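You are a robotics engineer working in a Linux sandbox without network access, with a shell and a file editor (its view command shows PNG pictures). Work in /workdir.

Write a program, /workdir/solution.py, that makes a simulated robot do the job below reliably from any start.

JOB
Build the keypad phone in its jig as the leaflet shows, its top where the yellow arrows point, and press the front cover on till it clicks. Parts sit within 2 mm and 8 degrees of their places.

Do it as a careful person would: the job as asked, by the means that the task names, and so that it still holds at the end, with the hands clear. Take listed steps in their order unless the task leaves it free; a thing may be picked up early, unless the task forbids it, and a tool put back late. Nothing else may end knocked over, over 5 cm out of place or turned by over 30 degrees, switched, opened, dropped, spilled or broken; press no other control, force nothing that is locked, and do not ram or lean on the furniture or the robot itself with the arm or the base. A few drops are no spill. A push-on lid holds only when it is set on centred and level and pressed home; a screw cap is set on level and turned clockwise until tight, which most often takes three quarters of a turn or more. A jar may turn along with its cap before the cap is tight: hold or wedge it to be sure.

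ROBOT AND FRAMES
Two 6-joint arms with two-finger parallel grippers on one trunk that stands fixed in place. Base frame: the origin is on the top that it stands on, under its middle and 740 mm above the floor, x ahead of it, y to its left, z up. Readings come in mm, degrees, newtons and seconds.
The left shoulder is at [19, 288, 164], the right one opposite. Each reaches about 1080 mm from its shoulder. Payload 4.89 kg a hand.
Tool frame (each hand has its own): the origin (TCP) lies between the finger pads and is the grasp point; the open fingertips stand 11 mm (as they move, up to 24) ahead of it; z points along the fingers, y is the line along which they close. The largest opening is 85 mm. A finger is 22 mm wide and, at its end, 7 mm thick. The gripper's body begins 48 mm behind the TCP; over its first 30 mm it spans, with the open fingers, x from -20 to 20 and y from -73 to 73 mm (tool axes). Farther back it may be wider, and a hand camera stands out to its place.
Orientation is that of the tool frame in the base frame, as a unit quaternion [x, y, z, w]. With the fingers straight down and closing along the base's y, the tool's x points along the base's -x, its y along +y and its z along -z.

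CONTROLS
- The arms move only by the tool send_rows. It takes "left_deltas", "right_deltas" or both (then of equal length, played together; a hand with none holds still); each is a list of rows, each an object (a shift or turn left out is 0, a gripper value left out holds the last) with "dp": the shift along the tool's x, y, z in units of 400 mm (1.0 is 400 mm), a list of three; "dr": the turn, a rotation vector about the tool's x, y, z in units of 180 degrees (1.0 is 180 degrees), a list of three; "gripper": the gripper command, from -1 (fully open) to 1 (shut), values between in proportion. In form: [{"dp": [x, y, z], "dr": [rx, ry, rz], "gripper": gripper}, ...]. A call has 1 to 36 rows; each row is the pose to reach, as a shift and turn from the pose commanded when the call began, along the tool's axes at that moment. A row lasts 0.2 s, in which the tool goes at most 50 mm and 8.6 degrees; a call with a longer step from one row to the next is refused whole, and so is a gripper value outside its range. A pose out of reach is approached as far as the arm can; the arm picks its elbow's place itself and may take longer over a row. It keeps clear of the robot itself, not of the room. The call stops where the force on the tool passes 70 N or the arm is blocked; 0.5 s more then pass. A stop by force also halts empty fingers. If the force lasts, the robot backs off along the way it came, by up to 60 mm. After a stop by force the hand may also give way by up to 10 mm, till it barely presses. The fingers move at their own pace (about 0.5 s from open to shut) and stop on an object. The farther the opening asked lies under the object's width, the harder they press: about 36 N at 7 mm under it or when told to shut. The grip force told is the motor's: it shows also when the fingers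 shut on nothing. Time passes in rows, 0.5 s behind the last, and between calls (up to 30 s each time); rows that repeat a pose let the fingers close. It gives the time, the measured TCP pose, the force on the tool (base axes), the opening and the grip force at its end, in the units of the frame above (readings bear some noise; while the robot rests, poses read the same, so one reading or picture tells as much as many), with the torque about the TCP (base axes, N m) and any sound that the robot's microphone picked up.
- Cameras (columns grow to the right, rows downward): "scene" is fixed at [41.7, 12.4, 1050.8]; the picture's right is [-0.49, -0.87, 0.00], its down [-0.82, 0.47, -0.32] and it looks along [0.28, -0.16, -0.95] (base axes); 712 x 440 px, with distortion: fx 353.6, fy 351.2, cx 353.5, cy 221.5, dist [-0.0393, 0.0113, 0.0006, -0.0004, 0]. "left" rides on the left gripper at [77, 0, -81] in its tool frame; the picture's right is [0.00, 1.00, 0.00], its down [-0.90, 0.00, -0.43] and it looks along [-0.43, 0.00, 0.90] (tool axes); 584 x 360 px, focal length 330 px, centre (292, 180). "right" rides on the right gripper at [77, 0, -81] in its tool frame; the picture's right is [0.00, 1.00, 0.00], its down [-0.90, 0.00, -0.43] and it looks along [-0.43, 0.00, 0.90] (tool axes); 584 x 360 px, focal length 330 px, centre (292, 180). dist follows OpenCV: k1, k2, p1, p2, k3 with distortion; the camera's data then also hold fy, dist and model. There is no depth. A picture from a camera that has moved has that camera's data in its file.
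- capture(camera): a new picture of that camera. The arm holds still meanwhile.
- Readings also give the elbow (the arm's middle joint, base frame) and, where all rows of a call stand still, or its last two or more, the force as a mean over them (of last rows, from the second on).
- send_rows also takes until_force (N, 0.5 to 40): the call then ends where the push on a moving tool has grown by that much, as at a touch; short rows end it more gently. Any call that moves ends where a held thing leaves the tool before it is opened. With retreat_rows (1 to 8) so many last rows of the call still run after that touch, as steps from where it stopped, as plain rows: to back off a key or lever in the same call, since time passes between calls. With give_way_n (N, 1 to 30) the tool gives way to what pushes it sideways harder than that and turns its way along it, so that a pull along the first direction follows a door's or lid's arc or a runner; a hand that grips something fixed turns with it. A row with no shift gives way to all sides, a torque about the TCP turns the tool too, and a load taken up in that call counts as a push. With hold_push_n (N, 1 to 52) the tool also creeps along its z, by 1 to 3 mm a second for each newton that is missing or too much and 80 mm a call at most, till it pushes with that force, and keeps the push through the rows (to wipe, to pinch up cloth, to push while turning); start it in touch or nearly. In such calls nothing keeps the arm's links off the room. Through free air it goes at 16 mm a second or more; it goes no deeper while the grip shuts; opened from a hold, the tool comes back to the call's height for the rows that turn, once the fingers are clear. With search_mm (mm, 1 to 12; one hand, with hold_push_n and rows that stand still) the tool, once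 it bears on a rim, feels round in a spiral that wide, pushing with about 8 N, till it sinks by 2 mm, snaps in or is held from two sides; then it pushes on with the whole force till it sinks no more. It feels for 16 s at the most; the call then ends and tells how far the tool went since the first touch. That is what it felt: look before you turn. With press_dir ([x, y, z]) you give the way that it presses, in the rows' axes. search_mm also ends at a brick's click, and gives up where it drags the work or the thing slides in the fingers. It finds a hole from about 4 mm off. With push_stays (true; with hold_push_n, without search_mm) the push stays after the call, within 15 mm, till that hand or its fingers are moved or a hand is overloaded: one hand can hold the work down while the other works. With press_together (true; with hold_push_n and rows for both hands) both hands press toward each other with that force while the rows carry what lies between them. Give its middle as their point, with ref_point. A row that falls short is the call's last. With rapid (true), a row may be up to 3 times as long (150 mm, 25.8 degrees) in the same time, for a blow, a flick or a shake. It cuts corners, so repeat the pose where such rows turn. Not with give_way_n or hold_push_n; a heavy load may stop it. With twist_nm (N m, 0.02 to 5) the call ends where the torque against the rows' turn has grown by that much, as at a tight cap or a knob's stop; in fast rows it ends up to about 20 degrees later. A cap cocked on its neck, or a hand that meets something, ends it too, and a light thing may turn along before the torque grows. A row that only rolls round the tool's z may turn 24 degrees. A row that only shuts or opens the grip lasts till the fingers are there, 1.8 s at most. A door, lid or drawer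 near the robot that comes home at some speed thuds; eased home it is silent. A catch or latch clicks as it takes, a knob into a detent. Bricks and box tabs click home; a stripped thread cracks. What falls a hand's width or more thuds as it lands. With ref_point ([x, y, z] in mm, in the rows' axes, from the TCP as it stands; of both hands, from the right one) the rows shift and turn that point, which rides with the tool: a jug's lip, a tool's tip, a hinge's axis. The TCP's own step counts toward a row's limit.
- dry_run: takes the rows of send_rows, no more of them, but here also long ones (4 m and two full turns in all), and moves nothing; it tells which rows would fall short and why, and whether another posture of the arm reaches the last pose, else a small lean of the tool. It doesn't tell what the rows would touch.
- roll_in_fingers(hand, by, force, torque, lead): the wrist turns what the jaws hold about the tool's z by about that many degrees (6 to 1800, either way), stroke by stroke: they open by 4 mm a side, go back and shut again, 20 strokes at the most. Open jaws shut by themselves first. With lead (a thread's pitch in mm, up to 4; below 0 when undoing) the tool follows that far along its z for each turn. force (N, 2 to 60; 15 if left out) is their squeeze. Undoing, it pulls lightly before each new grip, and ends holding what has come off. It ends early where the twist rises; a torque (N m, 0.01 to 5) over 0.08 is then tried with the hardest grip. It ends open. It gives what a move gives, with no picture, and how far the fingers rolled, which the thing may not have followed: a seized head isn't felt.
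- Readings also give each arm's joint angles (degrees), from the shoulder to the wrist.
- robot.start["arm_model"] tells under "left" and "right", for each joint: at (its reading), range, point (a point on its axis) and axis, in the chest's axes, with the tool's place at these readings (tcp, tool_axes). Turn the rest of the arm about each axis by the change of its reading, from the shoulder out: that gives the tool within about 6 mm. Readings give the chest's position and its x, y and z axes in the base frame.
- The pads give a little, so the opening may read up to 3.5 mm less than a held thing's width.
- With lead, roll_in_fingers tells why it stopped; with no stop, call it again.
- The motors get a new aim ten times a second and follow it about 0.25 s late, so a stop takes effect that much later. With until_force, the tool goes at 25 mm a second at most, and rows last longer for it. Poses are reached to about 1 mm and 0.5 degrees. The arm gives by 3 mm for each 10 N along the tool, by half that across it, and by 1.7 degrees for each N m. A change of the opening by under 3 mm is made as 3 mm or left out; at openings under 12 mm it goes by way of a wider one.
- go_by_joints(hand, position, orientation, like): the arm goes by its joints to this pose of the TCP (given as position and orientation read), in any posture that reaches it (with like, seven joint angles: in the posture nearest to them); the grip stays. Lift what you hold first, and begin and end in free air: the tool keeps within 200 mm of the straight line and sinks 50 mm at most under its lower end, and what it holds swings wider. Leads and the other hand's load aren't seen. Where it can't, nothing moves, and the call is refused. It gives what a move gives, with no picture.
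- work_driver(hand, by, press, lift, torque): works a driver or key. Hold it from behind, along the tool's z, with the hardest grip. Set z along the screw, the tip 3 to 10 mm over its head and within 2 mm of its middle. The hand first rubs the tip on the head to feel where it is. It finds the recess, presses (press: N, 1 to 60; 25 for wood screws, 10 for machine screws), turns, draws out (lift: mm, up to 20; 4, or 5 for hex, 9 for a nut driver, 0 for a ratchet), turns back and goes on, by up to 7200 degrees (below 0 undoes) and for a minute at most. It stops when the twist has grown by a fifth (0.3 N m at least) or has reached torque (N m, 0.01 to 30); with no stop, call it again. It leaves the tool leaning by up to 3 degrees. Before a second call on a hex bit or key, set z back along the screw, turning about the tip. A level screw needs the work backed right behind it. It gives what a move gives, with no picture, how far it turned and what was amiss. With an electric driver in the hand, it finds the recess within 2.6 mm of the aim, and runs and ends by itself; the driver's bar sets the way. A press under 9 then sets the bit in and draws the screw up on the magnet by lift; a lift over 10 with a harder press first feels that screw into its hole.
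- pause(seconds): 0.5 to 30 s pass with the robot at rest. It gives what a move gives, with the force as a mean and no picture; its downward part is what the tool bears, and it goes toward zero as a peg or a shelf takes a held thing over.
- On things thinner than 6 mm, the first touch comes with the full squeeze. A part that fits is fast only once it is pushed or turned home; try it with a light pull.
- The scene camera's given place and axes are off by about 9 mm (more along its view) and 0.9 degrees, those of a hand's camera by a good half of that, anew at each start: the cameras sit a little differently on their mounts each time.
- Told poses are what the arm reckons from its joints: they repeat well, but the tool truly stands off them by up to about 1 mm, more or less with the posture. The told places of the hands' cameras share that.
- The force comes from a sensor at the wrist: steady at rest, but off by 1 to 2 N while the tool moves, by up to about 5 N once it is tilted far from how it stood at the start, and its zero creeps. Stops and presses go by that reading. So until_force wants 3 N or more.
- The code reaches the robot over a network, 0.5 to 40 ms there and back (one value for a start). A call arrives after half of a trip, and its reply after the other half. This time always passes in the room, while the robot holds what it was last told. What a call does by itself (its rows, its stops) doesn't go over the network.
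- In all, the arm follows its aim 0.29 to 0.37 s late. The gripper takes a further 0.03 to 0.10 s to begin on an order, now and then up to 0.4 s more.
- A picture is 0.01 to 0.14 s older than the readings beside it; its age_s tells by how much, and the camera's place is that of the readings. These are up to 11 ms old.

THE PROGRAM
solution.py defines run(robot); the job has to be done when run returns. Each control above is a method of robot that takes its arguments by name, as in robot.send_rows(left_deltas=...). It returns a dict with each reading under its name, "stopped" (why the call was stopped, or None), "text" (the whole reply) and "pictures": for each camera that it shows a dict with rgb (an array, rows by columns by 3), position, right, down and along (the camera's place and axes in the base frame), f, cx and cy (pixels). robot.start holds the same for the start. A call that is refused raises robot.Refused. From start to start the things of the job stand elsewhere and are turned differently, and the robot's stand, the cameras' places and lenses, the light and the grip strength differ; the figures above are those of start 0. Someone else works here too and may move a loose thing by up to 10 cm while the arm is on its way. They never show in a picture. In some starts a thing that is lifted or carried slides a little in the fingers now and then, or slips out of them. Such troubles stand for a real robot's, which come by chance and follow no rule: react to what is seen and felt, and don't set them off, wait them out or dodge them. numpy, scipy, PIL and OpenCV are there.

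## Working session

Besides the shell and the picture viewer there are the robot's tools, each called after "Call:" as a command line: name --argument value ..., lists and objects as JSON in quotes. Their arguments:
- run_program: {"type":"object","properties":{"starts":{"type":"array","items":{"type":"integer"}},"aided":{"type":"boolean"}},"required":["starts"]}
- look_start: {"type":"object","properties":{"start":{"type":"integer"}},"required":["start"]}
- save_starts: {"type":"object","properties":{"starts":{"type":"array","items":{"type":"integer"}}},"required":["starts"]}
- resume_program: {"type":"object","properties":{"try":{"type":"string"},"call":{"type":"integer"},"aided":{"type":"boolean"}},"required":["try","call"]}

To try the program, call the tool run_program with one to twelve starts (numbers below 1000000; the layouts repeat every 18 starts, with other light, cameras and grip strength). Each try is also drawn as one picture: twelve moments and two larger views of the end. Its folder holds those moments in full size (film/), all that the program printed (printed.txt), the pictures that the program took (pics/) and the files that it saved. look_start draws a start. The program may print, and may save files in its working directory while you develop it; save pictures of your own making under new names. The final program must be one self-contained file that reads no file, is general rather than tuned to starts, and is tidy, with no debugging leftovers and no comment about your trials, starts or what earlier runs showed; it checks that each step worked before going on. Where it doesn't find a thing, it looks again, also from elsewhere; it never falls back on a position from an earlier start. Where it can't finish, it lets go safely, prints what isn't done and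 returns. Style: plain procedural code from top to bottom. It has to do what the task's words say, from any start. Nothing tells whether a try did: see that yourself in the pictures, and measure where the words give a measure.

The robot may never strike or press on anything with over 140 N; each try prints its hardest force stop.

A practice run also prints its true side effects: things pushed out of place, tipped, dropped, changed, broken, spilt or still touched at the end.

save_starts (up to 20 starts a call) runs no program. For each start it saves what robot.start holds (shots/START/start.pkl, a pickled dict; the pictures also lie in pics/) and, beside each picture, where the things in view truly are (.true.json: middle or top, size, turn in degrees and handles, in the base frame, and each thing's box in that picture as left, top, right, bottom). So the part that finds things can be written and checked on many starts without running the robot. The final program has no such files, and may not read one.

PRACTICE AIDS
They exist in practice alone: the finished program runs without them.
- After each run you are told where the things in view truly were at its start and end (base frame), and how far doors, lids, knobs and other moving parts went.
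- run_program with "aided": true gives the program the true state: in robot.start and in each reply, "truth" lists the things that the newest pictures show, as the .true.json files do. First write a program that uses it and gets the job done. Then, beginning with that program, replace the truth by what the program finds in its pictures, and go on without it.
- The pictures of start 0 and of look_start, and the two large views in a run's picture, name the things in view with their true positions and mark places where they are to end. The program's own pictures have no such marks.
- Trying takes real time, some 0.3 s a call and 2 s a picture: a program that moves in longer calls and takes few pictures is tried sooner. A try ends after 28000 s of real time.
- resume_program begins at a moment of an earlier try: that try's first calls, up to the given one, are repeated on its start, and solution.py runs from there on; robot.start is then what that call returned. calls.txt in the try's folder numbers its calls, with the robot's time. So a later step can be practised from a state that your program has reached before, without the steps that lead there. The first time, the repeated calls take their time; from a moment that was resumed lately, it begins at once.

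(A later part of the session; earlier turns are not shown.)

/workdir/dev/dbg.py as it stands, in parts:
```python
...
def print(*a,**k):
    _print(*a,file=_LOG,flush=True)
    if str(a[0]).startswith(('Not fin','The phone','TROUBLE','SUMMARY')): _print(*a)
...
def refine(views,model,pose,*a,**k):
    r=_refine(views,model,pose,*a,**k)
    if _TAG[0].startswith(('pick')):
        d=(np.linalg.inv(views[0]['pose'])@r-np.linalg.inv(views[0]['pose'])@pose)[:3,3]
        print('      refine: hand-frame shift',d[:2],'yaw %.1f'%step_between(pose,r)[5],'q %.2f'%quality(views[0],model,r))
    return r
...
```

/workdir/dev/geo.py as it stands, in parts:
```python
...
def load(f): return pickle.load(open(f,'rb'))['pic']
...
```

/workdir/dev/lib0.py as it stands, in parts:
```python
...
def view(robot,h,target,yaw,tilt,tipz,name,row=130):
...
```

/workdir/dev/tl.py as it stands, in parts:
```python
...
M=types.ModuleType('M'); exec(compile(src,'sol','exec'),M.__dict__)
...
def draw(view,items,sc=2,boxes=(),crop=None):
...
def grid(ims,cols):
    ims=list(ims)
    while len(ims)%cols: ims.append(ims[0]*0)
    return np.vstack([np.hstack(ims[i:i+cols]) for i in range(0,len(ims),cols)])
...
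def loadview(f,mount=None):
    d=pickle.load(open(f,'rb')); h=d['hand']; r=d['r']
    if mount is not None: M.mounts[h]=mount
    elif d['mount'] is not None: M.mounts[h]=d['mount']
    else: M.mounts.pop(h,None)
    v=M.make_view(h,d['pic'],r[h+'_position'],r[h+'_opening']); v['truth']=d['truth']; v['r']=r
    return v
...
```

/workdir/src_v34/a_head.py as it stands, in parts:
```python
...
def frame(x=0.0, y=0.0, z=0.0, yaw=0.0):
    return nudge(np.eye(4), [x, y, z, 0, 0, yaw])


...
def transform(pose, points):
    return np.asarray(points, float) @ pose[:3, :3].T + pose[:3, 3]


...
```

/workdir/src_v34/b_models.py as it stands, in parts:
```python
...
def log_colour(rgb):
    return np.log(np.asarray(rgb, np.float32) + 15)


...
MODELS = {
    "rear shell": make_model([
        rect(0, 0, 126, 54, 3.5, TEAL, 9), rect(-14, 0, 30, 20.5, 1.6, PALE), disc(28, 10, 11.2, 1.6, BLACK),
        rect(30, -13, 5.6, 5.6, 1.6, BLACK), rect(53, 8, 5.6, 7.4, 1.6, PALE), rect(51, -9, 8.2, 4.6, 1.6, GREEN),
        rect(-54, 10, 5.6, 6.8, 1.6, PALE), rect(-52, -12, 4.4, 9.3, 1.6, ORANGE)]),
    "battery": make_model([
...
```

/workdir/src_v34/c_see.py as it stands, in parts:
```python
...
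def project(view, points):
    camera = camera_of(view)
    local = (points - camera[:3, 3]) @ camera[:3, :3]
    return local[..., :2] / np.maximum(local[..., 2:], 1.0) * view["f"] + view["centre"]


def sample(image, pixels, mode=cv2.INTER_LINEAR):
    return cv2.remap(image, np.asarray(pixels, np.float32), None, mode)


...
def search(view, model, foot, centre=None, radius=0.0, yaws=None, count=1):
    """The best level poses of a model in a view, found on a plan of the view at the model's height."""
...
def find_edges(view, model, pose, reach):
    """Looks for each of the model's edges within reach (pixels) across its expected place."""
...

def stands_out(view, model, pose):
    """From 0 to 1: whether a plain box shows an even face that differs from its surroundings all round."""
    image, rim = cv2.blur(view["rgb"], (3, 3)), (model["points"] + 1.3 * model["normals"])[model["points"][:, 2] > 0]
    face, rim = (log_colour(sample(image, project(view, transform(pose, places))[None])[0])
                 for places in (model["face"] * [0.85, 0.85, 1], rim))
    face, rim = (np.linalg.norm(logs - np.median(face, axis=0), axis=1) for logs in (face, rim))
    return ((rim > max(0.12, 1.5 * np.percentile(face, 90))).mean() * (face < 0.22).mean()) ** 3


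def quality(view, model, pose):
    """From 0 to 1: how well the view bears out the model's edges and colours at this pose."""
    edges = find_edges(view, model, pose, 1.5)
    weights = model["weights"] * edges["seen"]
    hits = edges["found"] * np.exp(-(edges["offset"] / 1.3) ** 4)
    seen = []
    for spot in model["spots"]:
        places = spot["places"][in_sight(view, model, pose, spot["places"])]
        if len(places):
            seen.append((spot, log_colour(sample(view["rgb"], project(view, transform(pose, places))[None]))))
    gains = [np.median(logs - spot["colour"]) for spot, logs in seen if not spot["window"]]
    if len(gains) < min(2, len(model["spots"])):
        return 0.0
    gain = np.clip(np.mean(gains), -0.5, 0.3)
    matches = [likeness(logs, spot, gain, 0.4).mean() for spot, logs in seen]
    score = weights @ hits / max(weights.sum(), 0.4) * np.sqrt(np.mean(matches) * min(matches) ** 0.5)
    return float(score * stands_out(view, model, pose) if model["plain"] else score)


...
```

```bash
cd /workdir; python3 - <<'E'
import cv2,glob,numpy as np
a=[cv2.imread(f) for f in ['runs/035_start45/film/00_0s.png','runs/035_start45/film/03_257s.png','runs/035_start45/film/04_498s.png','runs/035_start45/film/02_131s.png']]
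print(a[0].shape); cv2.imwrite('/tmp/a.png',np.vstack([np.hstack(a[:2]),np.hstack(a[2:])]))
E
cd dev; python3 - <<'E'
import pickle,glob
for f in sorted(glob.glob('../runs/035_start45/v05[6-9]*.pkl')):
    d=pickle.load(open(f,'rb')); r=d['r']; print(f[-30:],r['right_position'],r['right_joint angles'],r['right_elbow'],r['left_position'],r['left_joint angles'],r['left_elbow'])
E
ls /workdir/shots | head -30 | tr '\n' ' '
```

```text
(400, 640, 3)
5/v056_examine-loudspeaker.pkl [87.2, 267.3, 67.7] [76.6, 34.3, 0.0, 87.3, 121.9, 90.2, -16.3] [109.1, -185.1, 515.0] [10.5, 90.7, 679.5] [75.0, -0.3, 0.0, 32.2, 31.9, 90.3, 0.1] [53.2, 419.9, 589.1]
rt45/v057_pick-loudspeaker.pkl [123.4, 310.5, 50.1] [62.3, 39.4, 0.0, 104.4, 170.4, 52.1, 129.7] [179.0, -177.9, 491.9] [10.5, 90.7, 679.5] [75.0, -0.3, 0.0, 32.2, 31.9, 90.3, 0.1] [53.2, 419.9, 589.1]
/v058_fit_part-loudspeaker.pkl [123.8, 310.5, 38.8] [62.2, 40.7, 0.0, 104.2, 171.1, 51.8, 129.0] [183.0, -171.0, 486.1] [10.5, 90.7, 679.5] [75.0, -0.3, 0.0, 32.2, 31.9, 90.3, 0.1] [53.2, 419.9, 589.1]
/v059_fit_part-loudspeaker.pkl [112.3, 232.3, 67.3] [54.0, 43.4, 0.0, 120.4, 204.7, 31.1, 135.4] [226.0, -180.0, 473.0] [10.5, 90.7, 679.5] [75.0, -0.3, 0.0, 32.2, 31.9, 90.3, 0.1] [53.2, 419.9, 589.1]
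0 1 10 11 12 13 14 15 16 17 2 3 4 5 6 7 8 9 
```

View /tmp/a.png

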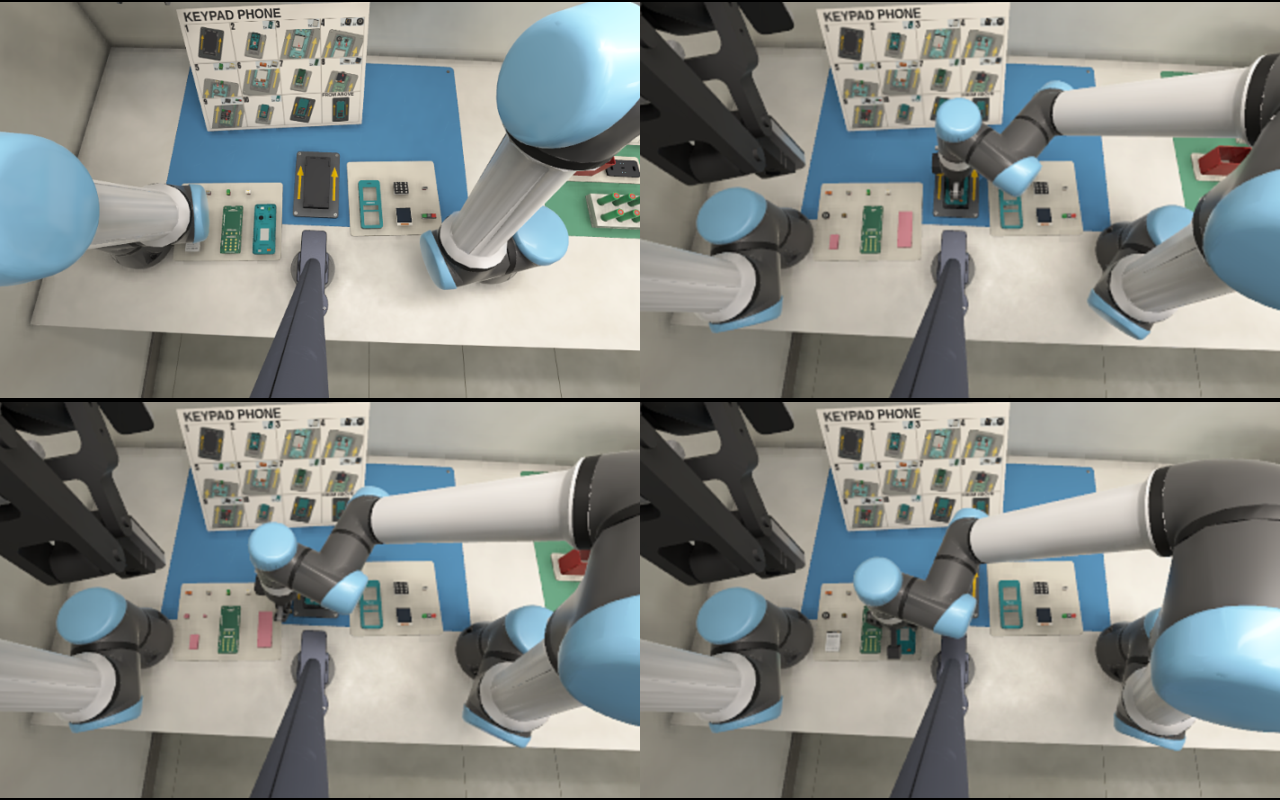

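```bash
cd /workdir; f() { sed -n "/- $2/,/=== $2/p" runs/035_start$1/log.txt | grep -v "best_fit\|reach_for\|refine\|! call\|-> None\|survey\|look_around" | sed -n "$3" | cut -c1-175; }; f 45 camera 8,36p; echo; f 36 torch 7,30p; echo; f 37 earpiece 7,30p; echo; f 37 display 7,25p
```

```text
[572 v87] examine camera guess <144.10 65.40 3.00 | -8.2 t0.0> -> <144.64 63.81 0.78 | -6.4 t0.0>  TRUE [145.0, 64.0, 3.0] 174 t0 z[0.0, 5.0]
[577 v89] feel_top camera 2.49 F [0.6, 0.3, 1.4] TRUE [145.0, 64.0, 3.0] 174 t0 z[0.0, 5.0] 
[582 v90] lower err [0.02 0.36 3.44] yaw 0.28 F [0.3, 0.3, 1.2] 
[588 v90] lower err [-0.14  0.17 -0.56] yaw -0.37 F [0.5, -0.2, 0.7] 
[592 v89] pick None opening 8.0 f 0.0  TRUE [144.0, 64.0, 3.0] 174 t0 z[0.0, 5.0]
[598 v90] examine camera guess <144.64 63.81 0.78 | -6.4 t0.0> -> <143.94 63.80 0.53 | -5.5 t0.0>  TRUE [144.0, 64.0, 3.0] 174 t0 z[0.0, 5.0]
[603 v92] feel_top camera 0.54 F [0.7, 0.1, 1.7] TRUE [144.0, 64.0, 3.0] 174 t0 z[0.0, 5.0] 
[607 v93] lower err [-0.17 -0.35  6.54] yaw -0.33 F [-0.1, -0.2, 1.6] 
[610 v93] lower err [-0.49  0.1   6.64] yaw -0.33 F [0.1, -0.1, 1.6] 
[613 v93] lower err [-0.85  0.1   6.64] yaw 0.24 F [0.0, -0.1, 1.4] 
[613 v92] pick None opening 15.2 f 1.0  TRUE [144.0, 64.0, 3.0] 174 t0 z[0.0, 5.0]
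[617 v93] feel_top camera 1.44 F [0.3, -0.2, 1.4] TRUE [144.0, 64.0, 3.0] 174 t0 z[0.0, 5.0] 
[618 v93] drag heading 84 <145.10 75.70 29.80 | 174.2 t0.2> TRUE [144.0, 64.0, 3.0] 174 t0 z[0.0, 5.0] 
[624 v93] examine camera guess <143.94 63.80 0.53 | -5.5 t0.0> -> <143.76 63.70 0.88 | -4.9 t0.0>  TRUE [144.0, 64.0, 3.0] 174 t0 z[0.0, 5.0]
[629 v95] feel_top camera 2.28 F [0.3, -0.1, 1.0] TRUE [144.0, 64.0, 3.0] 174 t0 z[0.0, 5.0] 
[635 v96] lower err [ 0.2  -0.3   3.54] yaw 0.17 F [0.2, 0.3, 1.5] 
[639 v96] lower err [-0.07  0.24  3.84] yaw -0.40 F [0.1, -0.1, 1.1] 
[643 v96] lower err [0.06 0.17 3.74] yaw -0.24 F [0.1, 0.4, 1.5] 
[643 v95] pick None opening 14.8 f 0.1  TRUE [144.0, 64.0, 3.0] 174 t0 z[0.0, 5.0]
[649 v96] examine camera guess <143.76 63.70 0.88 | -4.9 t0.0> -> <143.95 63.50 1.02 | -5.5 t0.0>  TRUE [144.0, 64.0, 3.0] 174 t0 z[0.0, 5.0]
[654 v98] feel_top camera -0.06 F [0.5, 0.4, 1.6] TRUE [144.0, 64.0, 3.0] 174 t0 z[0.0, 5.0] 
[658 v99] lower err [-0.07 -0.13  6.54] yaw -0.20 F [0.1, -0.3, 1.5] 
[661 v99] lower err [-0.41  0.6   6.84] yaw -0.09 F [-0.4, -0.1, 1.3] 
[664 v99] lower err [-0.33  0.24  6.84] yaw -0.09 F [0.1, -0.1, 1.4] 
[664 v98] pick None opening 15.2 f 0.3  TRUE [144.0, 64.0, 3.0] 174 t0 z[0.0, 5.0]
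[668 v99] feel_top camera -0.06 F [0.4, 0.5, 1.3] TRUE [144.0, 64.0, 3.0] 174 t0 z[0.0, 5.0] 
[669 v99] drag heading 220 <134.90 57.00 32.10 | 174.6 t0.4> TRUE [144.0, 64.0, 3.0] 174 t0 z[0.0, 5.0] 
[675 v99] examine camera guess <143.95 63.50 1.02 | -5.5 t0.0> -> <143.99 63.86 0.53 | -5.0 t0.0>  TRUE [144.0, 64.0, 3.0] 174 t0 z[0.0, 5.0]
[680 v101] feel_top camera 2.44 F [0.6, -0.2, 1.0] TRUE [144.0, 64.0, 3.0] 174 t0 z[0.0, 5.0] 

      DROPPED lean 46  TRUE [364.0, -112.0, 28.0] -167 t165 z[24.0, 32.0]
[953 v193] examine torch on its back guess <363.73 -112.87 25.00 | 9.5 t0.0> -> <365.63 -111.62 26.04 | 10.4 t27.4>  TRUE [364.0, -112.0, 28.0] -167 t165 z[24.0, 32.0]
[956 v195] look_at_support <0.67 0.17 22.00 | 0.1 t0.0>  TRUE [364.0, -112.0, 28.0] -167 t165 z[24.0, 32.0]
[961 v196] feel_top torch on its back 3.29 F [1.2, 1.2, 1.7] TRUE [364.0, -112.0, 28.0] -167 t165 z[23.0, 32.0] 
[971 v197] lower err [-0.04 -0.4   4.41] yaw -0.11 F [0.5, 0.9, 1.0] 
[978 v197] lower err [ 0.14 -0.24  2.84] yaw 0.03 F [0.8, 0.8, 0.8] 
[981 v197] lower err [0.78 0.93 8.98] yaw -0.31 F [0.8, 0.8, 2.0] 
[981 v196] pick None opening 16.8 f 0.0  TRUE [363.0, -112.0, 28.0] -173 t155 z[24.0, 32.0]
[981 v196] turn_over (torch on its back, <365.63 -111.62 26.04 | 10.4 t27.4>)  TRUE [363.0, -112.0, 28.0] -173 t155 z[24.0, 32.0]
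[1162 v246] examine torch on its back guess <362.04 -113.20 25.00 | 9.7 t0.0> -> <363.80 -112.99 24.86 | 6.7 t27.3>  TRUE [363.0, -112.0, 28.0] -173 t155 z[24.0, 32.0]
[1165 v248] look_at_support <0.26 0.26 22.00 | -0.1 t0.0>  TRUE [363.0, -112.0, 28.0] -173 t155 z[24.0, 32.0]
[1170 v249] feel_top torch on its back 0.65 F [-1.5, 1.7, 0.6] TRUE [363.0, -112.0, 28.0] -173 t155 z[23.0, 32.0] 
[1174 v250] lower err [-0.53  0.3   8.45] yaw -0.22 F [-1.0, 1.7, 1.5] 
[1177 v250] lower err [-0.31  0.94  7.88] yaw -0.55 F [-0.9, 0.8, 1.5] 
[1181 v250] lower err [-0.35  0.26  7.12] yaw 0.08 F [-0.8, 1.2, 2.6] 
[1181 v249] pick None opening 13.5 f 0.1  TRUE [363.0, -112.0, 28.0] -173 t155 z[23.0, 32.0]
[1185 v250] feel_top torch on its back 0.55 F [-1.7, 1.6, 1.9] TRUE [363.0, -113.0, 28.0] -173 t155 z[23.0, 32.0] 
[1186 v250] drag heading 97 <349.00 -103.10 51.30 | 96.4 t27.5> TRUE [363.0, -112.0, 28.0] -173 t155 z[23.0, 32.0] 
[1186 v249] turn_over (torch on its back, <363.80 -112.99 24.86 | 6.7 t27.3>)  TRUE [363.0, -112.0, 28.0] -173 t155 z[23.0, 32.0]
[1192 v250] examine torch on its back guess <363.80 -112.99 24.86 | 6.7 t27.3> -> <362.78 -112.51 25.34 | 6.4 t26.3>  TRUE [362.0, -112.0, 28.0] -173 t155 z[24.0, 32.0]
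[1197 v252] feel_top torch on its back 3.05 F [-1.4, 1.9, 1.0] TRUE [362.0, -112.0, 28.0] -173 t155 z[23.0, 32.0] 
[1203 v253] lower err [ 0.18 -0.45  5.67] yaw -0.21 F [-1.1, 0.9, 1.6] 
[1210 v253] lower err [ 0.38 -0.12  1.77] yaw -0.04 F [-1.2, 0.7, 0.7] 
[1213 v253] lower err [-0.62  0.02  7.97] yaw -0.85 F [-1.2, 0.7, 1.0] 

      DROPPED lean 0  TRUE [308.0, -308.0, 7.0] 133 t180 z[5.0, 9.0]
[1662 v321] examine earpiece guess <440.84 -38.00 25.00 | -9.4 t0.0> -> <456.90 -41.07 11.82 | -7.0 t10.5>  TRUE [308.0, -308.0, 7.0] 133 t180 z[5.0, 9.0]
[1665 v323] look_at_support <-0.96 0.90 29.30 | -0.1 t0.0>  TRUE [308.0, -308.0, 7.0] 133 t180 z[5.0, 9.0]
[1668 v324] feel_top earpiece 22.71 F [0.3, 0.3, 0.4] TRUE [308.0, -308.0, 7.0] 133 t180 z[5.0, 9.0] 
[1671 v324] pick None opening 22.9 f 0.1  TRUE [308.0, -308.0, 7.0] 133 t180 z[5.0, 9.0]
[1883 v387] examine earpiece guess <286.30 -244.11 25.00 | -7.8 t0.0> -> <301.17 -259.14 9.83 | -11.1 t0.0>  TRUE [308.0, -308.0, 7.0] 133 t180 z[5.0, 9.0]
[1886 v389] look_at_support <-1.12 1.36 29.30 | -0.0 t0.0> 
[1890 v390] feel_top earpiece 5.64 F [-0.5, 1.2, 0.9] 
[1894 v391] lower err [1.35 0.16 8.92] yaw -0.73 F [0.0, 1.2, 1.0] 
[1897 v391] lower err [0.64 0.09 9.12] yaw -0.48 F [0.1, 1.2, 1.1] 
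[1900 v391] lower err [1.26 0.12 9.02] yaw -0.48 F [0.1, 1.4, 1.0] 
[1900 v390] pick None opening 12.1 f 0.4  TRUE [308.0, -308.0, 7.0] 133 t180 z[5.0, 9.0]
[1905 v391] feel_top earpiece 6.04 F [-0.3, 1.6, 0.9] TRUE [308.0, -308.0, 7.0] 133 t180 z[5.0, 9.0] 
[1906 v391] drag heading 79 <303.80 -247.10 44.30 | 78.9 t0.2> TRUE [308.0, -308.0, 7.0] 133 t180 z[5.0, 9.0] 
[2172 v471] examine earpiece guess <287.53 -237.41 25.00 | -12.4 t0.0> -> <300.23 -250.76 12.81 | -8.9 t0.0>  TRUE [308.0, -308.0, 7.0] 133 t180 z[5.0, 9.0]
[2175 v473] look_at_support <-0.88 0.84 29.30 | 0.0 t0.0>  TRUE [308.0, -308.0, 7.0] 133 t180 z[5.0, 9.0]
[2180 v474] feel_top earpiece 2.43 F [0.8, 0.5, 0.0] TRUE [308.0, -308.0, 7.0] 133 t180 z[5.0, 9.0] 
[2194 v475] lower err [-0.31 -0.29  3.05] yaw -0.04 F [0.7, 0.0, 0.3] 
[2208 v475] lower err [ 0.21 -0.54  0.24] yaw -0.44 F [0.7, 0.3, -0.1] 
[2212 v474] pick None opening 12.8 f 0.1  TRUE [308.0, -308.0, 7.0] 133 t180 z[5.0, 9.0]
[2227 v478] examine earpiece guess <327.61 -288.31 3.00 | 52.2 t0.0> -> <314.68 -282.01 15.87 | 82.1 t0.0>  TRUE [308.0, -308.0, 7.0] 133 t180 z[5.0, 9.0]
Not finished: the earpiece is out of reach. Still to be fitted: ['earpiece', 'call key strip', 'keypad', 'front cover']

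[1189 v225] pick <-0.46 0.00 -23.20 | 0.0 t0.0> opening 38.1 f 20.1  TRUE [238.0, -260.0, 15.0] -9 t0 z[13.0, 17.0]
      DROPPED lean 11  TRUE [304.0, -119.0, 9.0] -7 t5 z[5.0, 13.0]
[1202 v228] examine display guess <306.59 -123.66 13.00 | -3.3 t0.0> -> <305.04 -119.17 5.23 | -7.6 t0.0>  TRUE [304.0, -119.0, 9.0] -7 t5 z[5.0, 13.0]
[1207 v230] feel_top display 2.66 F [-0.2, 1.1, 1.7] TRUE [305.0, -119.0, 10.0] -7 t0 z[8.0, 12.0] 
[1222 v231] lower err [ 0.13 -0.34  0.57] yaw -0.48 F [-1.3, 0.0, 8.8] 
[1226 v230] pick None opening 36.1 f 0.2  TRUE [305.0, -122.0, 9.0] -8 t5 z[5.0, 12.0]
[1232 v231] examine display guess <305.04 -119.17 5.23 | -7.6 t0.0> -> <304.97 -121.97 6.60 | -9.7 t0.0>  TRUE [305.0, -122.0, 9.0] -8 t5 z[5.0, 12.0]
[1237 v233] feel_top display 1.28 F [-0.6, 0.9, 1.4] TRUE [305.0, -122.0, 9.0] -8 t5 z[5.0, 12.0] 
[1242 v234] lower err [-0.21 -0.01  0.12] yaw 0.07 F [-0.7, 1.0, 0.4] 
[1246 v233] pick None opening 43.6 f 0.1  TRUE [308.0, -122.0, 9.0] -9 t5 z[5.0, 12.0]
[1250 v234] feel_top display 1.18 F [-0.4, 0.8, 1.9] TRUE [308.0, -122.0, 9.0] -9 t5 z[5.0, 12.0] 
[1251 v234] drag heading 80 <306.70 -110.70 34.40 | 80.3 t0.1> TRUE [309.0, -111.0, 10.0] -9 t0 z[8.0, 12.0] 
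[1257 v234] examine display guess <304.97 -121.97 6.60 | -9.7 t0.0> -> <307.75 -114.68 6.17 | -2.2 t16.5>  TRUE [308.0, -115.0, 7.0] -2 t17 z[0.0, 15.0]
[1262 v236] feel_top display -0.15 F [0.6, 1.9, 1.7] TRUE [308.0, -115.0, 7.0] -2 t17 z[0.0, 15.0] 
[1269 v237] lower err [-0.3  -0.77  4.9 ] yaw -0.12 F [0.2, 1.7, 1.6] 
[1276 v237] lower err [-0.3  -0.91  4.42] yaw 0.17 F [0.5, 1.9, 1.7] 
[1281 v237] lower err [-0.21 -0.83  4.47] yaw -0.02 F [-0.4, 1.7, 1.9] 
[1281 v236] pick None opening 43.1 f 0.1  TRUE [308.0, -115.0, 7.0] -2 t17 z[0.0, 15.0]
[1287 v237] examine display guess <307.75 -114.68 6.17 | -2.2 t16.5> -> <307.83 -114.69 5.74 | -2.2 t16.3>  TRUE [308.0, -115.0, 7.0] -2 t17 z[0.0, 15.0]
```

```bash
cd /workdir; sed -n "/- earpiece/,\$p" runs/035_start37/log.txt | grep "examine\|best_fit" | sed -n 2,42p | cut -c1-135; cd dev; cat tl.py; python3 - <<'E'
from tl import *
ims=[]
for f in sorted(glob.glob('../runs/035_start37/v*earpiece*.pkl'))[4:]:
    v=loadview(f)
    t=[t for t in v['truth'] if t['name']=='earpiece']
    if t and len(ims)<12:
        im=draw(v,[],sc=3,crop=(np.array(t[0]['centre']),50)); cv2.putText(im,f.split('/')[-1][1:16],(2,12),0,0.45,(0,255,255),1); ims.append(im)
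cv2.imwrite('/tmp/a.png',grid(ims,4))
E
```

```text
[1376 v251] examine earpiece guess <302.26 -333.10 13.00 | -10.2 t0.0> -> <302.00 -333.55 13.40 | -8.8 t0.0>  TRUE [302.0, -334.0, 15.0
[1405 v258] best_fit (0.36, <326.26 -268.62 15.00 | -11.9 t43.8>) 
[1405 v256] examine earpiece guess <314.20 -290.23 13.00 | -6.8 t0.0> -> None  TRUE [308.0, -308.0, 7.0] 133 t180 z[5.0, 9.0]
[1420 v263] best_fit (0.40, <326.09 -256.80 15.06 | -90.0 t0.0>) 
[1420 v261] examine earpiece guess <318.97 -263.58 25.00 | -92.0 t0.0> -> None  TRUE [308.0, -308.0, 7.0] 133 t180 z[5.0, 9.0]
[1426 v265] best_fit (0.25, <309.78 -289.08 48.27 | -9.3 t16.4>) 
[1426 v263] examine earpiece guess <320.59 -289.65 13.00 | 71.9 t0.0> -> None  TRUE [308.0, -308.0, 7.0] 133 t180 z[5.0, 9.0]
[1432 v267] best_fit (0.32, <322.35 -279.80 17.32 | -11.0 t0.0>) 
[1432 v265] examine earpiece guess <331.74 -277.31 3.00 | -8.9 t0.0> -> None  TRUE [308.0, -308.0, 7.0] 133 t180 z[5.0, 9.0]
[1442 v270] best_fit (0.60, <308.10 -308.13 4.39 | -47.4 t0.0>) 
[1442 v267] examine earpiece on its back guess <308.08 -303.01 13.00 | -46.5 t0.0> -> None  TRUE [308.0, -308.0, 7.0] 133 t180 z[5.0, 9
[1450 v270] examine earpiece on its side guess <297.93 -268.63 3.00 | -11.2 t0.0> -> None  TRUE [308.0, -308.0, 7.0] 133 t180 z[5.0, 9.
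[1461 v272] examine earpiece on its side guess <232.24 -318.74 3.00 | -9.2 t0.0> -> None  TRUE [308.0, -308.0, 7.0] 133 t180 z[5.0, 9.0
[1469 v275] examine earpiece guess <302.26 -333.10 13.00 | -10.2 t0.0> -> None  TRUE [308.0, -308.0, 7.0] 133 t180 z[5.0, 9.0]
[1481 v277] examine earpiece guess <178.30 197.36 13.00 | 25.9 t0.0> -> None  TRUE [308.0, -308.0, 7.0] 133 t180 z[5.0, 9.0]
[1489 v279] examine earpiece guess <188.22 255.41 13.00 | -20.5 t0.0> -> None  TRUE [308.0, -308.0, 7.0] 133 t180 z[5.0, 9.0]
[1517 v289] best_fit (0.38, <295.92 -281.94 11.02 | -14.6 t13.3>) 
[1517 v287] examine earpiece guess <301.31 -298.11 3.00 | 50.8 t0.0> -> None  TRUE [308.0, -308.0, 7.0] 133 t180 z[5.0, 9.0]
[1523 v291] best_fit (0.20, <319.49 -263.82 53.54 | -113.3 t24.0>) 
[1523 v289] examine earpiece guess <323.29 -289.83 13.00 | -95.6 t0.0> -> None  TRUE [308.0, -308.0, 7.0] 133 t180 z[5.0, 9.0]
[1530 v293] best_fit (0.24, <323.42 -269.56 18.18 | -13.3 t14.9>) 
[1530 v291] examine earpiece guess <312.33 -256.01 13.00 | 80.0 t0.0> -> None  TRUE [308.0, -308.0, 7.0] 133 t180 z[5.0, 9.0]
[1540 v293] examine earpiece on its back guess <303.44 -298.86 13.00 | -44.3 t0.0> -> None  TRUE [308.0, -308.0, 7.0] 133 t180 z[5.0, 9
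[1551 v299] best_fit (0.23, <296.35 -272.29 6.29 | -8.9 t0.0>) 
[1551 v296] examine earpiece on its side guess <299.80 -259.02 3.00 | -12.4 t0.0> -> None  TRUE [308.0, -308.0, 7.0] 133 t180 z[5.0, 9.
[1562 v302] best_fit (0.30, <237.26 -327.35 34.30 | -8.5 t0.0>) 
[1562 v299] examine earpiece on its side guess <239.29 -306.45 13.00 | -10.2 t0.0> -> None  TRUE [308.0, -308.0, 7.0] 133 t180 z[5.0, 9
[1618 v308] examine earpiece guess <101.81 337.43 13.00 | -55.6 t0.0> -> None  TRUE [308.0, -308.0, 7.0] 133 t180 z[5.0, 9.0]
[1628 v312] best_fit (0.18, <202.62 104.99 1.21 | -32.9 t14.0>) 
[1628 v309] examine earpiece on its side guess <187.37 112.24 13.00 | 24.5 t0.0> -> None  TRUE [308.0, -308.0, 7.0] 133 t180 z[5.0, 9.0
[1635 v314] best_fit (0.35, <215.62 97.73 32.01 | -61.3 t9.2>) 
[1635 v312] examine earpiece on its side guess <202.16 105.87 13.00 | -65.9 t0.0> -> None  TRUE [308.0, -308.0, 7.0] 133 t180 z[5.0, 9.
[1641 v316] best_fit (0.39, <209.91 7.56 -11.59 | 30.5 t0.0>) 
[1641 v314] examine earpiece on its side guess <208.81 6.63 13.00 | 31.4 t0.0> -> None  TRUE [308.0, -308.0, 7.0] 133 t180 z[5.0, 9.0]
[1656 v321] best_fit (0.25, <484.16 -41.21 3.20 | -26.9 t12.2>) 
[1656 v319] examine earpiece guess <456.51 -40.86 13.00 | -12.5 t0.0> -> None  TRUE [308.0, -308.0, 7.0] 133 t180 z[5.0, 9.0]
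[1662 v323] best_fit (0.57, <456.90 -41.07 11.82 | -7.0 t10.5>) 
[1662 v321] examine earpiece guess <440.84 -38.00 25.00 | -9.4 t0.0> -> <456.90 -41.07 11.82 | -7.0 t10.5>  TRUE [308.0, -308.0, 7.0] 1
[1677 v327] best_fit (0.42, <470.89 -41.84 10.34 | -4.3 t3.4>) 
[1677 v325] examine earpiece guess <456.90 -41.07 11.82 | -7.0 t10.5> -> None  TRUE [308.0, -308.0, 7.0] 133 t180 z[5.0, 9.0]
[1686 v329] examine earpiece on its side guess <469.22 -82.17 13.00 | 69.7 t0.0> -> None  TRUE [308.0, -308.0, 7.0] 133 t180 z[5.0, 9.0
# offline helpers
import sys,glob,pickle,time,types
import numpy as np, cv2
np.set_printoptions(precision=2,suppress=True,linewidth=170)
src=''.join(open(f).read() for f in sorted(glob.glob('/workdir/src/[a-y]_*.py')))
M=types.ModuleType('M'); exec(compile(src,'sol','exec'),M.__dict__)
def oldview(f,hand):
    d=pickle.load(open(f,'rb')); r=d['r']
    return M.make_view(hand,d['pic'],r[hand+'_position'],r[hand+'_opening'])
def draw(view,items,sc=2,boxes=(),crop=None):
    im=cv2.resize(np.clip(view['rgb'],0,255).astype(np.uint8)[:,:,::-1],None,fx=sc,fy=sc,interpolation=cv2.INTER_CUBIC).copy()
    cs,_=cv2.findContours(cv2.resize(view['free'],None,fx=sc,fy=sc,interpolation=cv2.INTER_NEAREST),cv2.RETR_LIST,cv2.CHAIN_APPROX_NONE)
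    cv2.drawContours(im,cs,-1,(255,0,255),1)
    for model,pose in items:
        e=M.find_edges(view,model,pose,1.5)
        px=(M.project(view,M.transform(pose,model['points']))+.5)*sc-.5
        for p,s,f,o in zip(px,e['seen'],e['found'],e['offset']):
            if s and abs(p).max()<1e4: cv2.circle(im,tuple(np.round(p).astype(int).tolist()),1,(0,255,0) if f and abs(o)<1 else (0,0,255),-1)
    if crop is not None:
        c=((M.project(view,crop[0])+.5)*sc).astype(int); w=crop[1]
        im=cv2.getRectSubPix(im,(w,w),(float(c[0]),float(c[1])))
    return im[::-1,::-1].copy()
def grid(ims,cols):
    ims=list(ims)
    while len(ims)%cols: ims.append(ims[0]*0)
    return np.vstack([np.hstack(ims[i:i+cols]) for i in range(0,len(ims),cols)])
def ps(T): return np.r_[T[:3,3],M.yaw_of(T),M.tilt_of(T)]
TN={'rear shell':'rear shell','battery':'flat battery','loudspeaker':'round loudspeaker','camera':'square camera','torch':'torch lamp','headphone socket':'headphone socket','charging socket':'charging socket','motor':'vibration motor','main board':'main board','display':'display','earpiece':'earpiece','call key strip':'call key strip','keypad':'number keypad','front cover':'front cover'}
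def loadview(f,mount=None):
    d=pickle.load(open(f,'rb')); h=d['hand']; r=d['r']
    if mount is not None: M.mounts[h]=mount
    elif d['mount'] is not None: M.mounts[h]=d['mount']
    else: M.mounts.pop(h,None)
    v=M.make_view(h,d['pic'],r[h+'_position'],r[h+'_opening']); v['truth']=d['truth']; v['r']=r
    return v
def truths(run):
    T={}
    for f in sorted(glob.glob(run+'/v*.pkl')):
        for t in pickle.load(open(f,'rb'))['truth'] or []: T.setdefault(t['name'],t)
    return T
```

View /tmp/a.png

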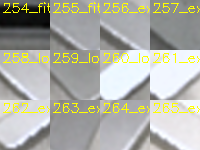

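```bash
cd /workdir/dev; python3 - <<'E'
from tl import *
ims=[]
m=M.MODELS['earpiece on its back']; pose=M.frame(308.1,-308.1,5,-47.4)
for f in sorted(glob.glob('../runs/035_start37/v*earpiece*.pkl'))[5:]:
    v=loadview(f)
    t=[t for t in v['truth'] if t['name']=='earpiece']
    if t and len(ims)<20:
        p=M.refine([v],m,pose,M.FLAT,(3,1.5))
        e=M.find_edges(v,m,p,1.5); 
        print(f.split('/')[-1][1:4],'q %.2f so %.2f'%(M.quality(v,m,p),M.stands_out(v,m,p)),e['seen'].sum(),e['found'].sum(),end=' | ')
        im=draw(v,[(m,p)],sc=3,crop=(np.array(t[0]['centre']),200)); cv2.putText(im,f.split('/')[-1][1:16],(2,12),0,0.45,(0,0,255),1); ims.append(im)
cv2.imwrite('/tmp/a.png',grid(ims,5))
E
```

```text
255 q 0.36 so 0.42 21 20 | 256 q 0.59 so 0.67 21 21 | 257 q 0.21 so 0.24 24 23 | 258 q 0.22 so 0.24 21 20 | 259 q 0.11 so 0.12 19 18 | 260 q 0.72 so 1.00 24 24 | 261 q 0.25 so 0.32 24 23 | 262 q 0.12 so 0.12 24 24 | 263 q 0.16 so 0.18 19 18 | 264 q 0.16 so 0.18 21 21 | 265 q 0.07 so 0.08 21 19 | 266 q 0.00 so 0.00 21 20 | 267 q 0.97 so 1.00 21 21 | 268 q 0.10 so 0.12 21 19 | 269 q 0.26 so 0.29 21 21 | 270 q 0.79 so 0.82 21 21 | 271 q 0.00 so 0.00 21 21 | 272 q 0.78 so 0.82 24 24 | 273 q 0.66 so 0.67 24 24 | 274 q 0.01 so 0.01 21 21 | 
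```

View /tmp/a.png

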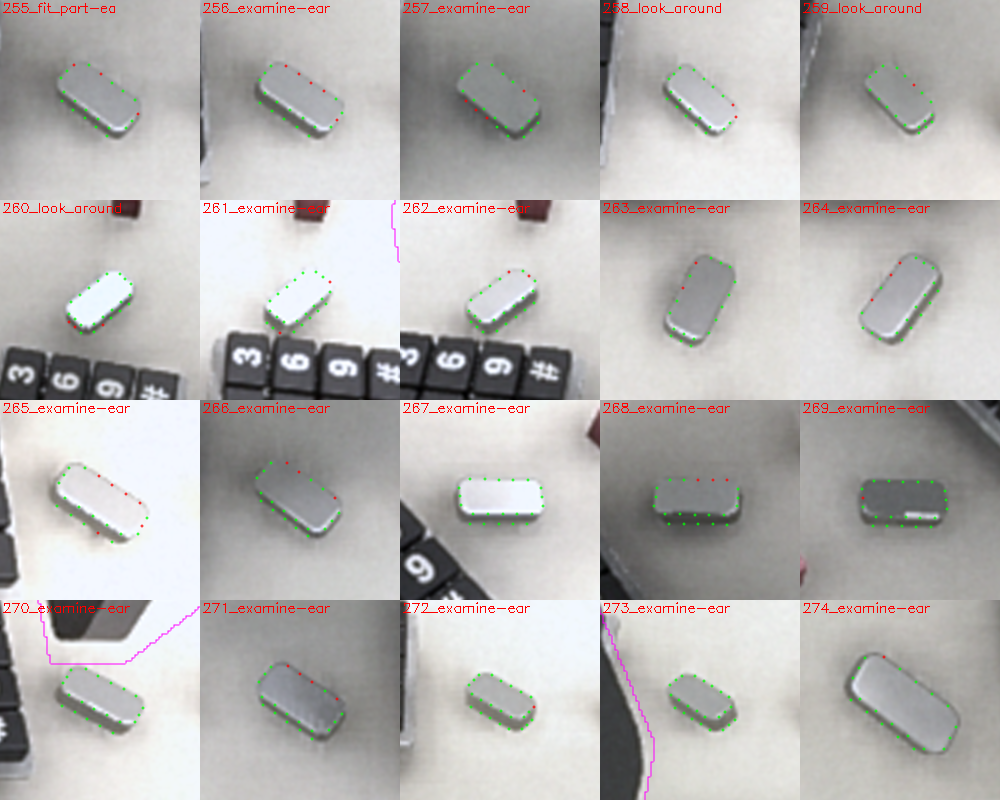

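```bash
cd /workdir; cat > dev/t30.py <<'E'
import glob,re,collections,numpy as np
T=collections.defaultdict(list);F=collections.defaultdict(list)
for run in glob.glob('/workdir/runs/02[5-9]*')+glob.glob('/workdir/runs/03*'):
    L=[l for l in open(run+'/log.txt') if '! call' not in l]
    for a,b in zip(L,L[1:]):
        m=re.search(r'best_fit \((.*?), <(\S+) (\S+) (\S+) ',a); k=re.search(r'examine (.*?) guess.*TRUE \[(.*?), (.*?), (.*?)\] \S+ t(\d+)',b)
        if m and k:
            d=np.hypot(float(m[2])-float(k[2]),float(m[3])-float(k[3])); t=int(k[5]); n=k[1]
            right=(t>135) if 'back' in n else (50<t<130) if 'side' in n else t<45
            (T if d<4 and right else F)[n].append(float(m[1]))
for n in sorted(set(T)|set(F)): print(f'{n:30s} T',len(T[n]),np.round(sorted(T[n])[:6],2),'med %.2f'%np.median(T[n] or [0]),' F',np.round(sorted(F[n])[::-1][:5],2))
E
python3 dev/t30.py; cat dev/t25.py
```

```text
from tl import *
import collections
shapes=[s for n in M.POSTURES for s in M.POSTURES[n]]; print(len(shapes),[ (s,M.MODELS[s]['size'].round(1).tolist(),M.PARTS[s]['height']) for s in shapes])
bf=M.best_fit; last=[0]
def best_fit(*a):
    r=bf(*a); last[0]=r; return r
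M.best_fit=best_fit; M.is_taken=lambda *a:False
for run in sys.argv[1:]:
    fs=sorted(glob.glob(f"/workdir/runs/{run}/v*_examine-*.pkl"))
    for a,b in zip(fs,fs[1:]):
        if int(b.split('/v')[1][:3])!=int(a.split('/v')[1][:3])+1 or a.split('examine')[1]!=b.split('examine')[1]: continue
        vs=[loadview(a),loadview(b)]
        if abs(np.linalg.norm((vs[0]['pose']-vs[1]['pose'])[:3,3])-70)>3: continue
        mid=(vs[0]['pose'][:3,3]+vs[1]['pose'][:3,3])/2
        for sh in shapes:
            it=iter(vs+[None]*20); M.look_from=lambda *a:next(it); last[0]=None
            M.camera_of_=M.camera_of
            g=M.frame(mid[0],mid[1],13 if mid[2]<72 else 24,M.yaw_of(vs[0]['pose']))
            r=M.examine(None,vs[0]['hand'],sh,g)
            if last[0] and last[0][0]>0.5: print(a.split('runs/')[1],sh,'%.2f'%last[0][0],ps(last[0][1]),flush=True)Traceback (most recent call last):
  File "/workdir/dev/t30.py", line 4, in <module>
    L=[l for l in open(run+'/log.txt') if '! call' not in l]
                  ~~~~^^^^^^^^^^^^^^^^
FileNotFoundError: [Errno 2] No such file or directory: '/workdir/runs/029_start2/log.txt'
```

```bash
cd /workdir; sed -i "s#^    L=\[l for#    if not glob.glob(run+'/log.txt'): continue\n    L=[l for#" dev/t30.py; python3 dev/t30.py
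```

```text
battery                        T 45 [0.66 0.75 0.8  0.81 0.81 0.81] med 0.88  F []
call key strip                 T 18 [0.73 0.75 0.75 0.76 0.76 0.77] med 0.79  F []
camera                         T 46 [0.65 0.72 0.72 0.73 0.75 0.75] med 0.82  F [0.27]
camera on its back             T 2 [0.88 0.88] med 0.88  F []
camera on its side             T 4 [0.31 0.81 0.83 0.87] med 0.82  F [0.34 0.11]
charging socket                T 29 [0.79 0.79 0.82 0.85 0.86 0.86] med 0.89  F [0.33]
display                        T 27 [0.61 0.62 0.65 0.65 0.65 0.66] med 0.71  F []
earpiece                       T 19 [0.65 0.69 0.71 0.71 0.77 0.78] med 0.83  F [0.57 0.57 0.53 0.47 0.43]
earpiece on its back           T 4 [0.58 0.58 0.6  0.65] med 0.59  F []
earpiece on its side           T 0 [] med 0.00  F [0.6  0.56 0.48 0.47 0.46]
front cover                    T 17 [0.73 0.76 0.77 0.77 0.85 0.85] med 0.86  F []
headphone socket               T 31 [0.81 0.82 0.83 0.83 0.84 0.84] med 0.90  F [0.32 0.29 0.26 0.19]
headphone socket on its back   T 3 [0.94 0.97 0.98] med 0.97  F []
headphone socket on its side   T 3 [0.81 0.86 0.9 ] med 0.86  F []
keypad                         T 16 [0.58 0.61 0.68 0.7  0.72 0.72] med 0.76  F []
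loudspeaker                    T 44 [0.73 0.75 0.77 0.78 0.79 0.8 ] med 0.95  F [0.32 0.27 0.26 0.23]
loudspeaker on its back        T 28 [0.78 0.81 0.85 0.86 0.86 0.89] med 0.90  F []
main board                     T 81 [0.72 0.72 0.72 0.72 0.72 0.72] med 0.74  F []
motor                          T 28 [0.8  0.85 0.85 0.87 0.88 0.88] med 0.91  F [0.24 0.17 0.16 0.14]
motor on its back              T 9 [0.9  0.94 0.95 0.95 0.95 0.96] med 0.95  F []
rear shell                     T 138 [0.68 0.73 0.73 0.75 0.76 0.77] med 0.80  F []
torch                          T 29 [0.79 0.79 0.83 0.84 0.86 0.86] med 0.90  F [0.34 0.33 0.31 0.3  0.3 ]
torch on its back              T 12 [0.68 0.7  0.72 0.74 0.75 0.76] med 0.76  F [0.5]
torch on its side              T 3 [0.72 0.76 0.83] med 0.76  F [0.3  0.29]
```

```bash
cd /workdir; python3 - <<'E'
p='src/c_see.py'; s=open(p).read()
old=s[s.index('def stands_out('):s.index('def quality(')]
new='''def stands_out(view, model, pose):
    """From 0 to 1: whether a plain box shows an even face that differs from its surroundings all round,
    or else lies in the open, with no edge on its face or near it."""
    logs = log_colour(cv2.blur(view["rgb"], (3, 3)))
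    tops, inner = model["points"][:, 2] > 0, model["face"] * [0.8, 0.8, 1]

    def look(places):
        return sample(logs, project(view, transform(pose, places))[None])[0]

    def calm(places):
        changes = [look(places + step) - look(places - step) for step in ([0.4, 0, 0], [0, 0.4, 0])]
        return (np.linalg.norm(changes, axis=(0, 2)) < 0.12).mean()

    face, rim = look(inner), look((model["points"] + 1.3 * model["normals"])[tops])
    face, rim = (np.linalg.norm(colours - np.median(face, axis=0), axis=1) for colours in (face, rim))
    distinct = (rim > max(0.12, 1.5 * np.percentile(face, 90))).mean() * (face < 0.22).mean()
    return max(distinct, calm(inner) * calm((model["points"] + 5 * model["normals"])[~tops])) ** 3


'''
s=s.replace(old,new); open(p,'w').write(s)
E
cd dev; python3 - <<'E'
from tl import *
m=M.MODELS['earpiece on its back']; pose=M.frame(308.1,-308.1,5,-47.4); n=0
for f in sorted(glob.glob('../runs/035_start37/v*earpiece*.pkl'))[5:]:
    v=loadview(f)
    t=[t for t in v['truth'] if t['name']=='earpiece']
    if t and n<30:
        p=M.refine([v],m,pose,M.FLAT,(3,1.5)); n+=1
        print(f.split('/')[-1][1:4],'q %.2f so %.2f'%(M.quality(v,m,p),M.stands_out(v,m,p)),end=' | ')
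E
```

```text
255 q 0.86 so 0.99 | 256 q 0.88 so 1.00 | 257 q 0.84 so 1.00 | 258 q 0.88 so 0.99 | 259 q 0.91 so 1.00 | 260 q 0.72 so 1.00 | 261 q 0.33 so 0.42 | 262 q 0.39 so 0.42 | 263 q 0.89 so 1.00 | 264 q 0.90 so 1.00 | 265 q 0.80 so 1.00 | 266 q 0.86 so 1.00 | 267 q 0.97 so 1.00 | 268 q 0.71 so 0.85 | 269 q 0.69 so 0.76 | 270 q 0.94 so 0.99 | 271 q 0.72 so 0.81 | 272 q 0.95 so 1.00 | 273 q 0.98 so 1.00 | 274 q 0.96 so 1.00 | 275 q 0.98 so 1.00 | 276 q 0.73 so 0.80 | 277 q 0.00 so 1.00 | 278 q 0.00 so 1.00 | 279 q 0.00 so 1.00 | 280 q 0.00 so 1.00 | 287 q 0.91 so 1.00 | 288 q 0.90 so 1.00 | 289 q 0.65 so 0.82 | 290 q 0.92 so 1.00 | 
```

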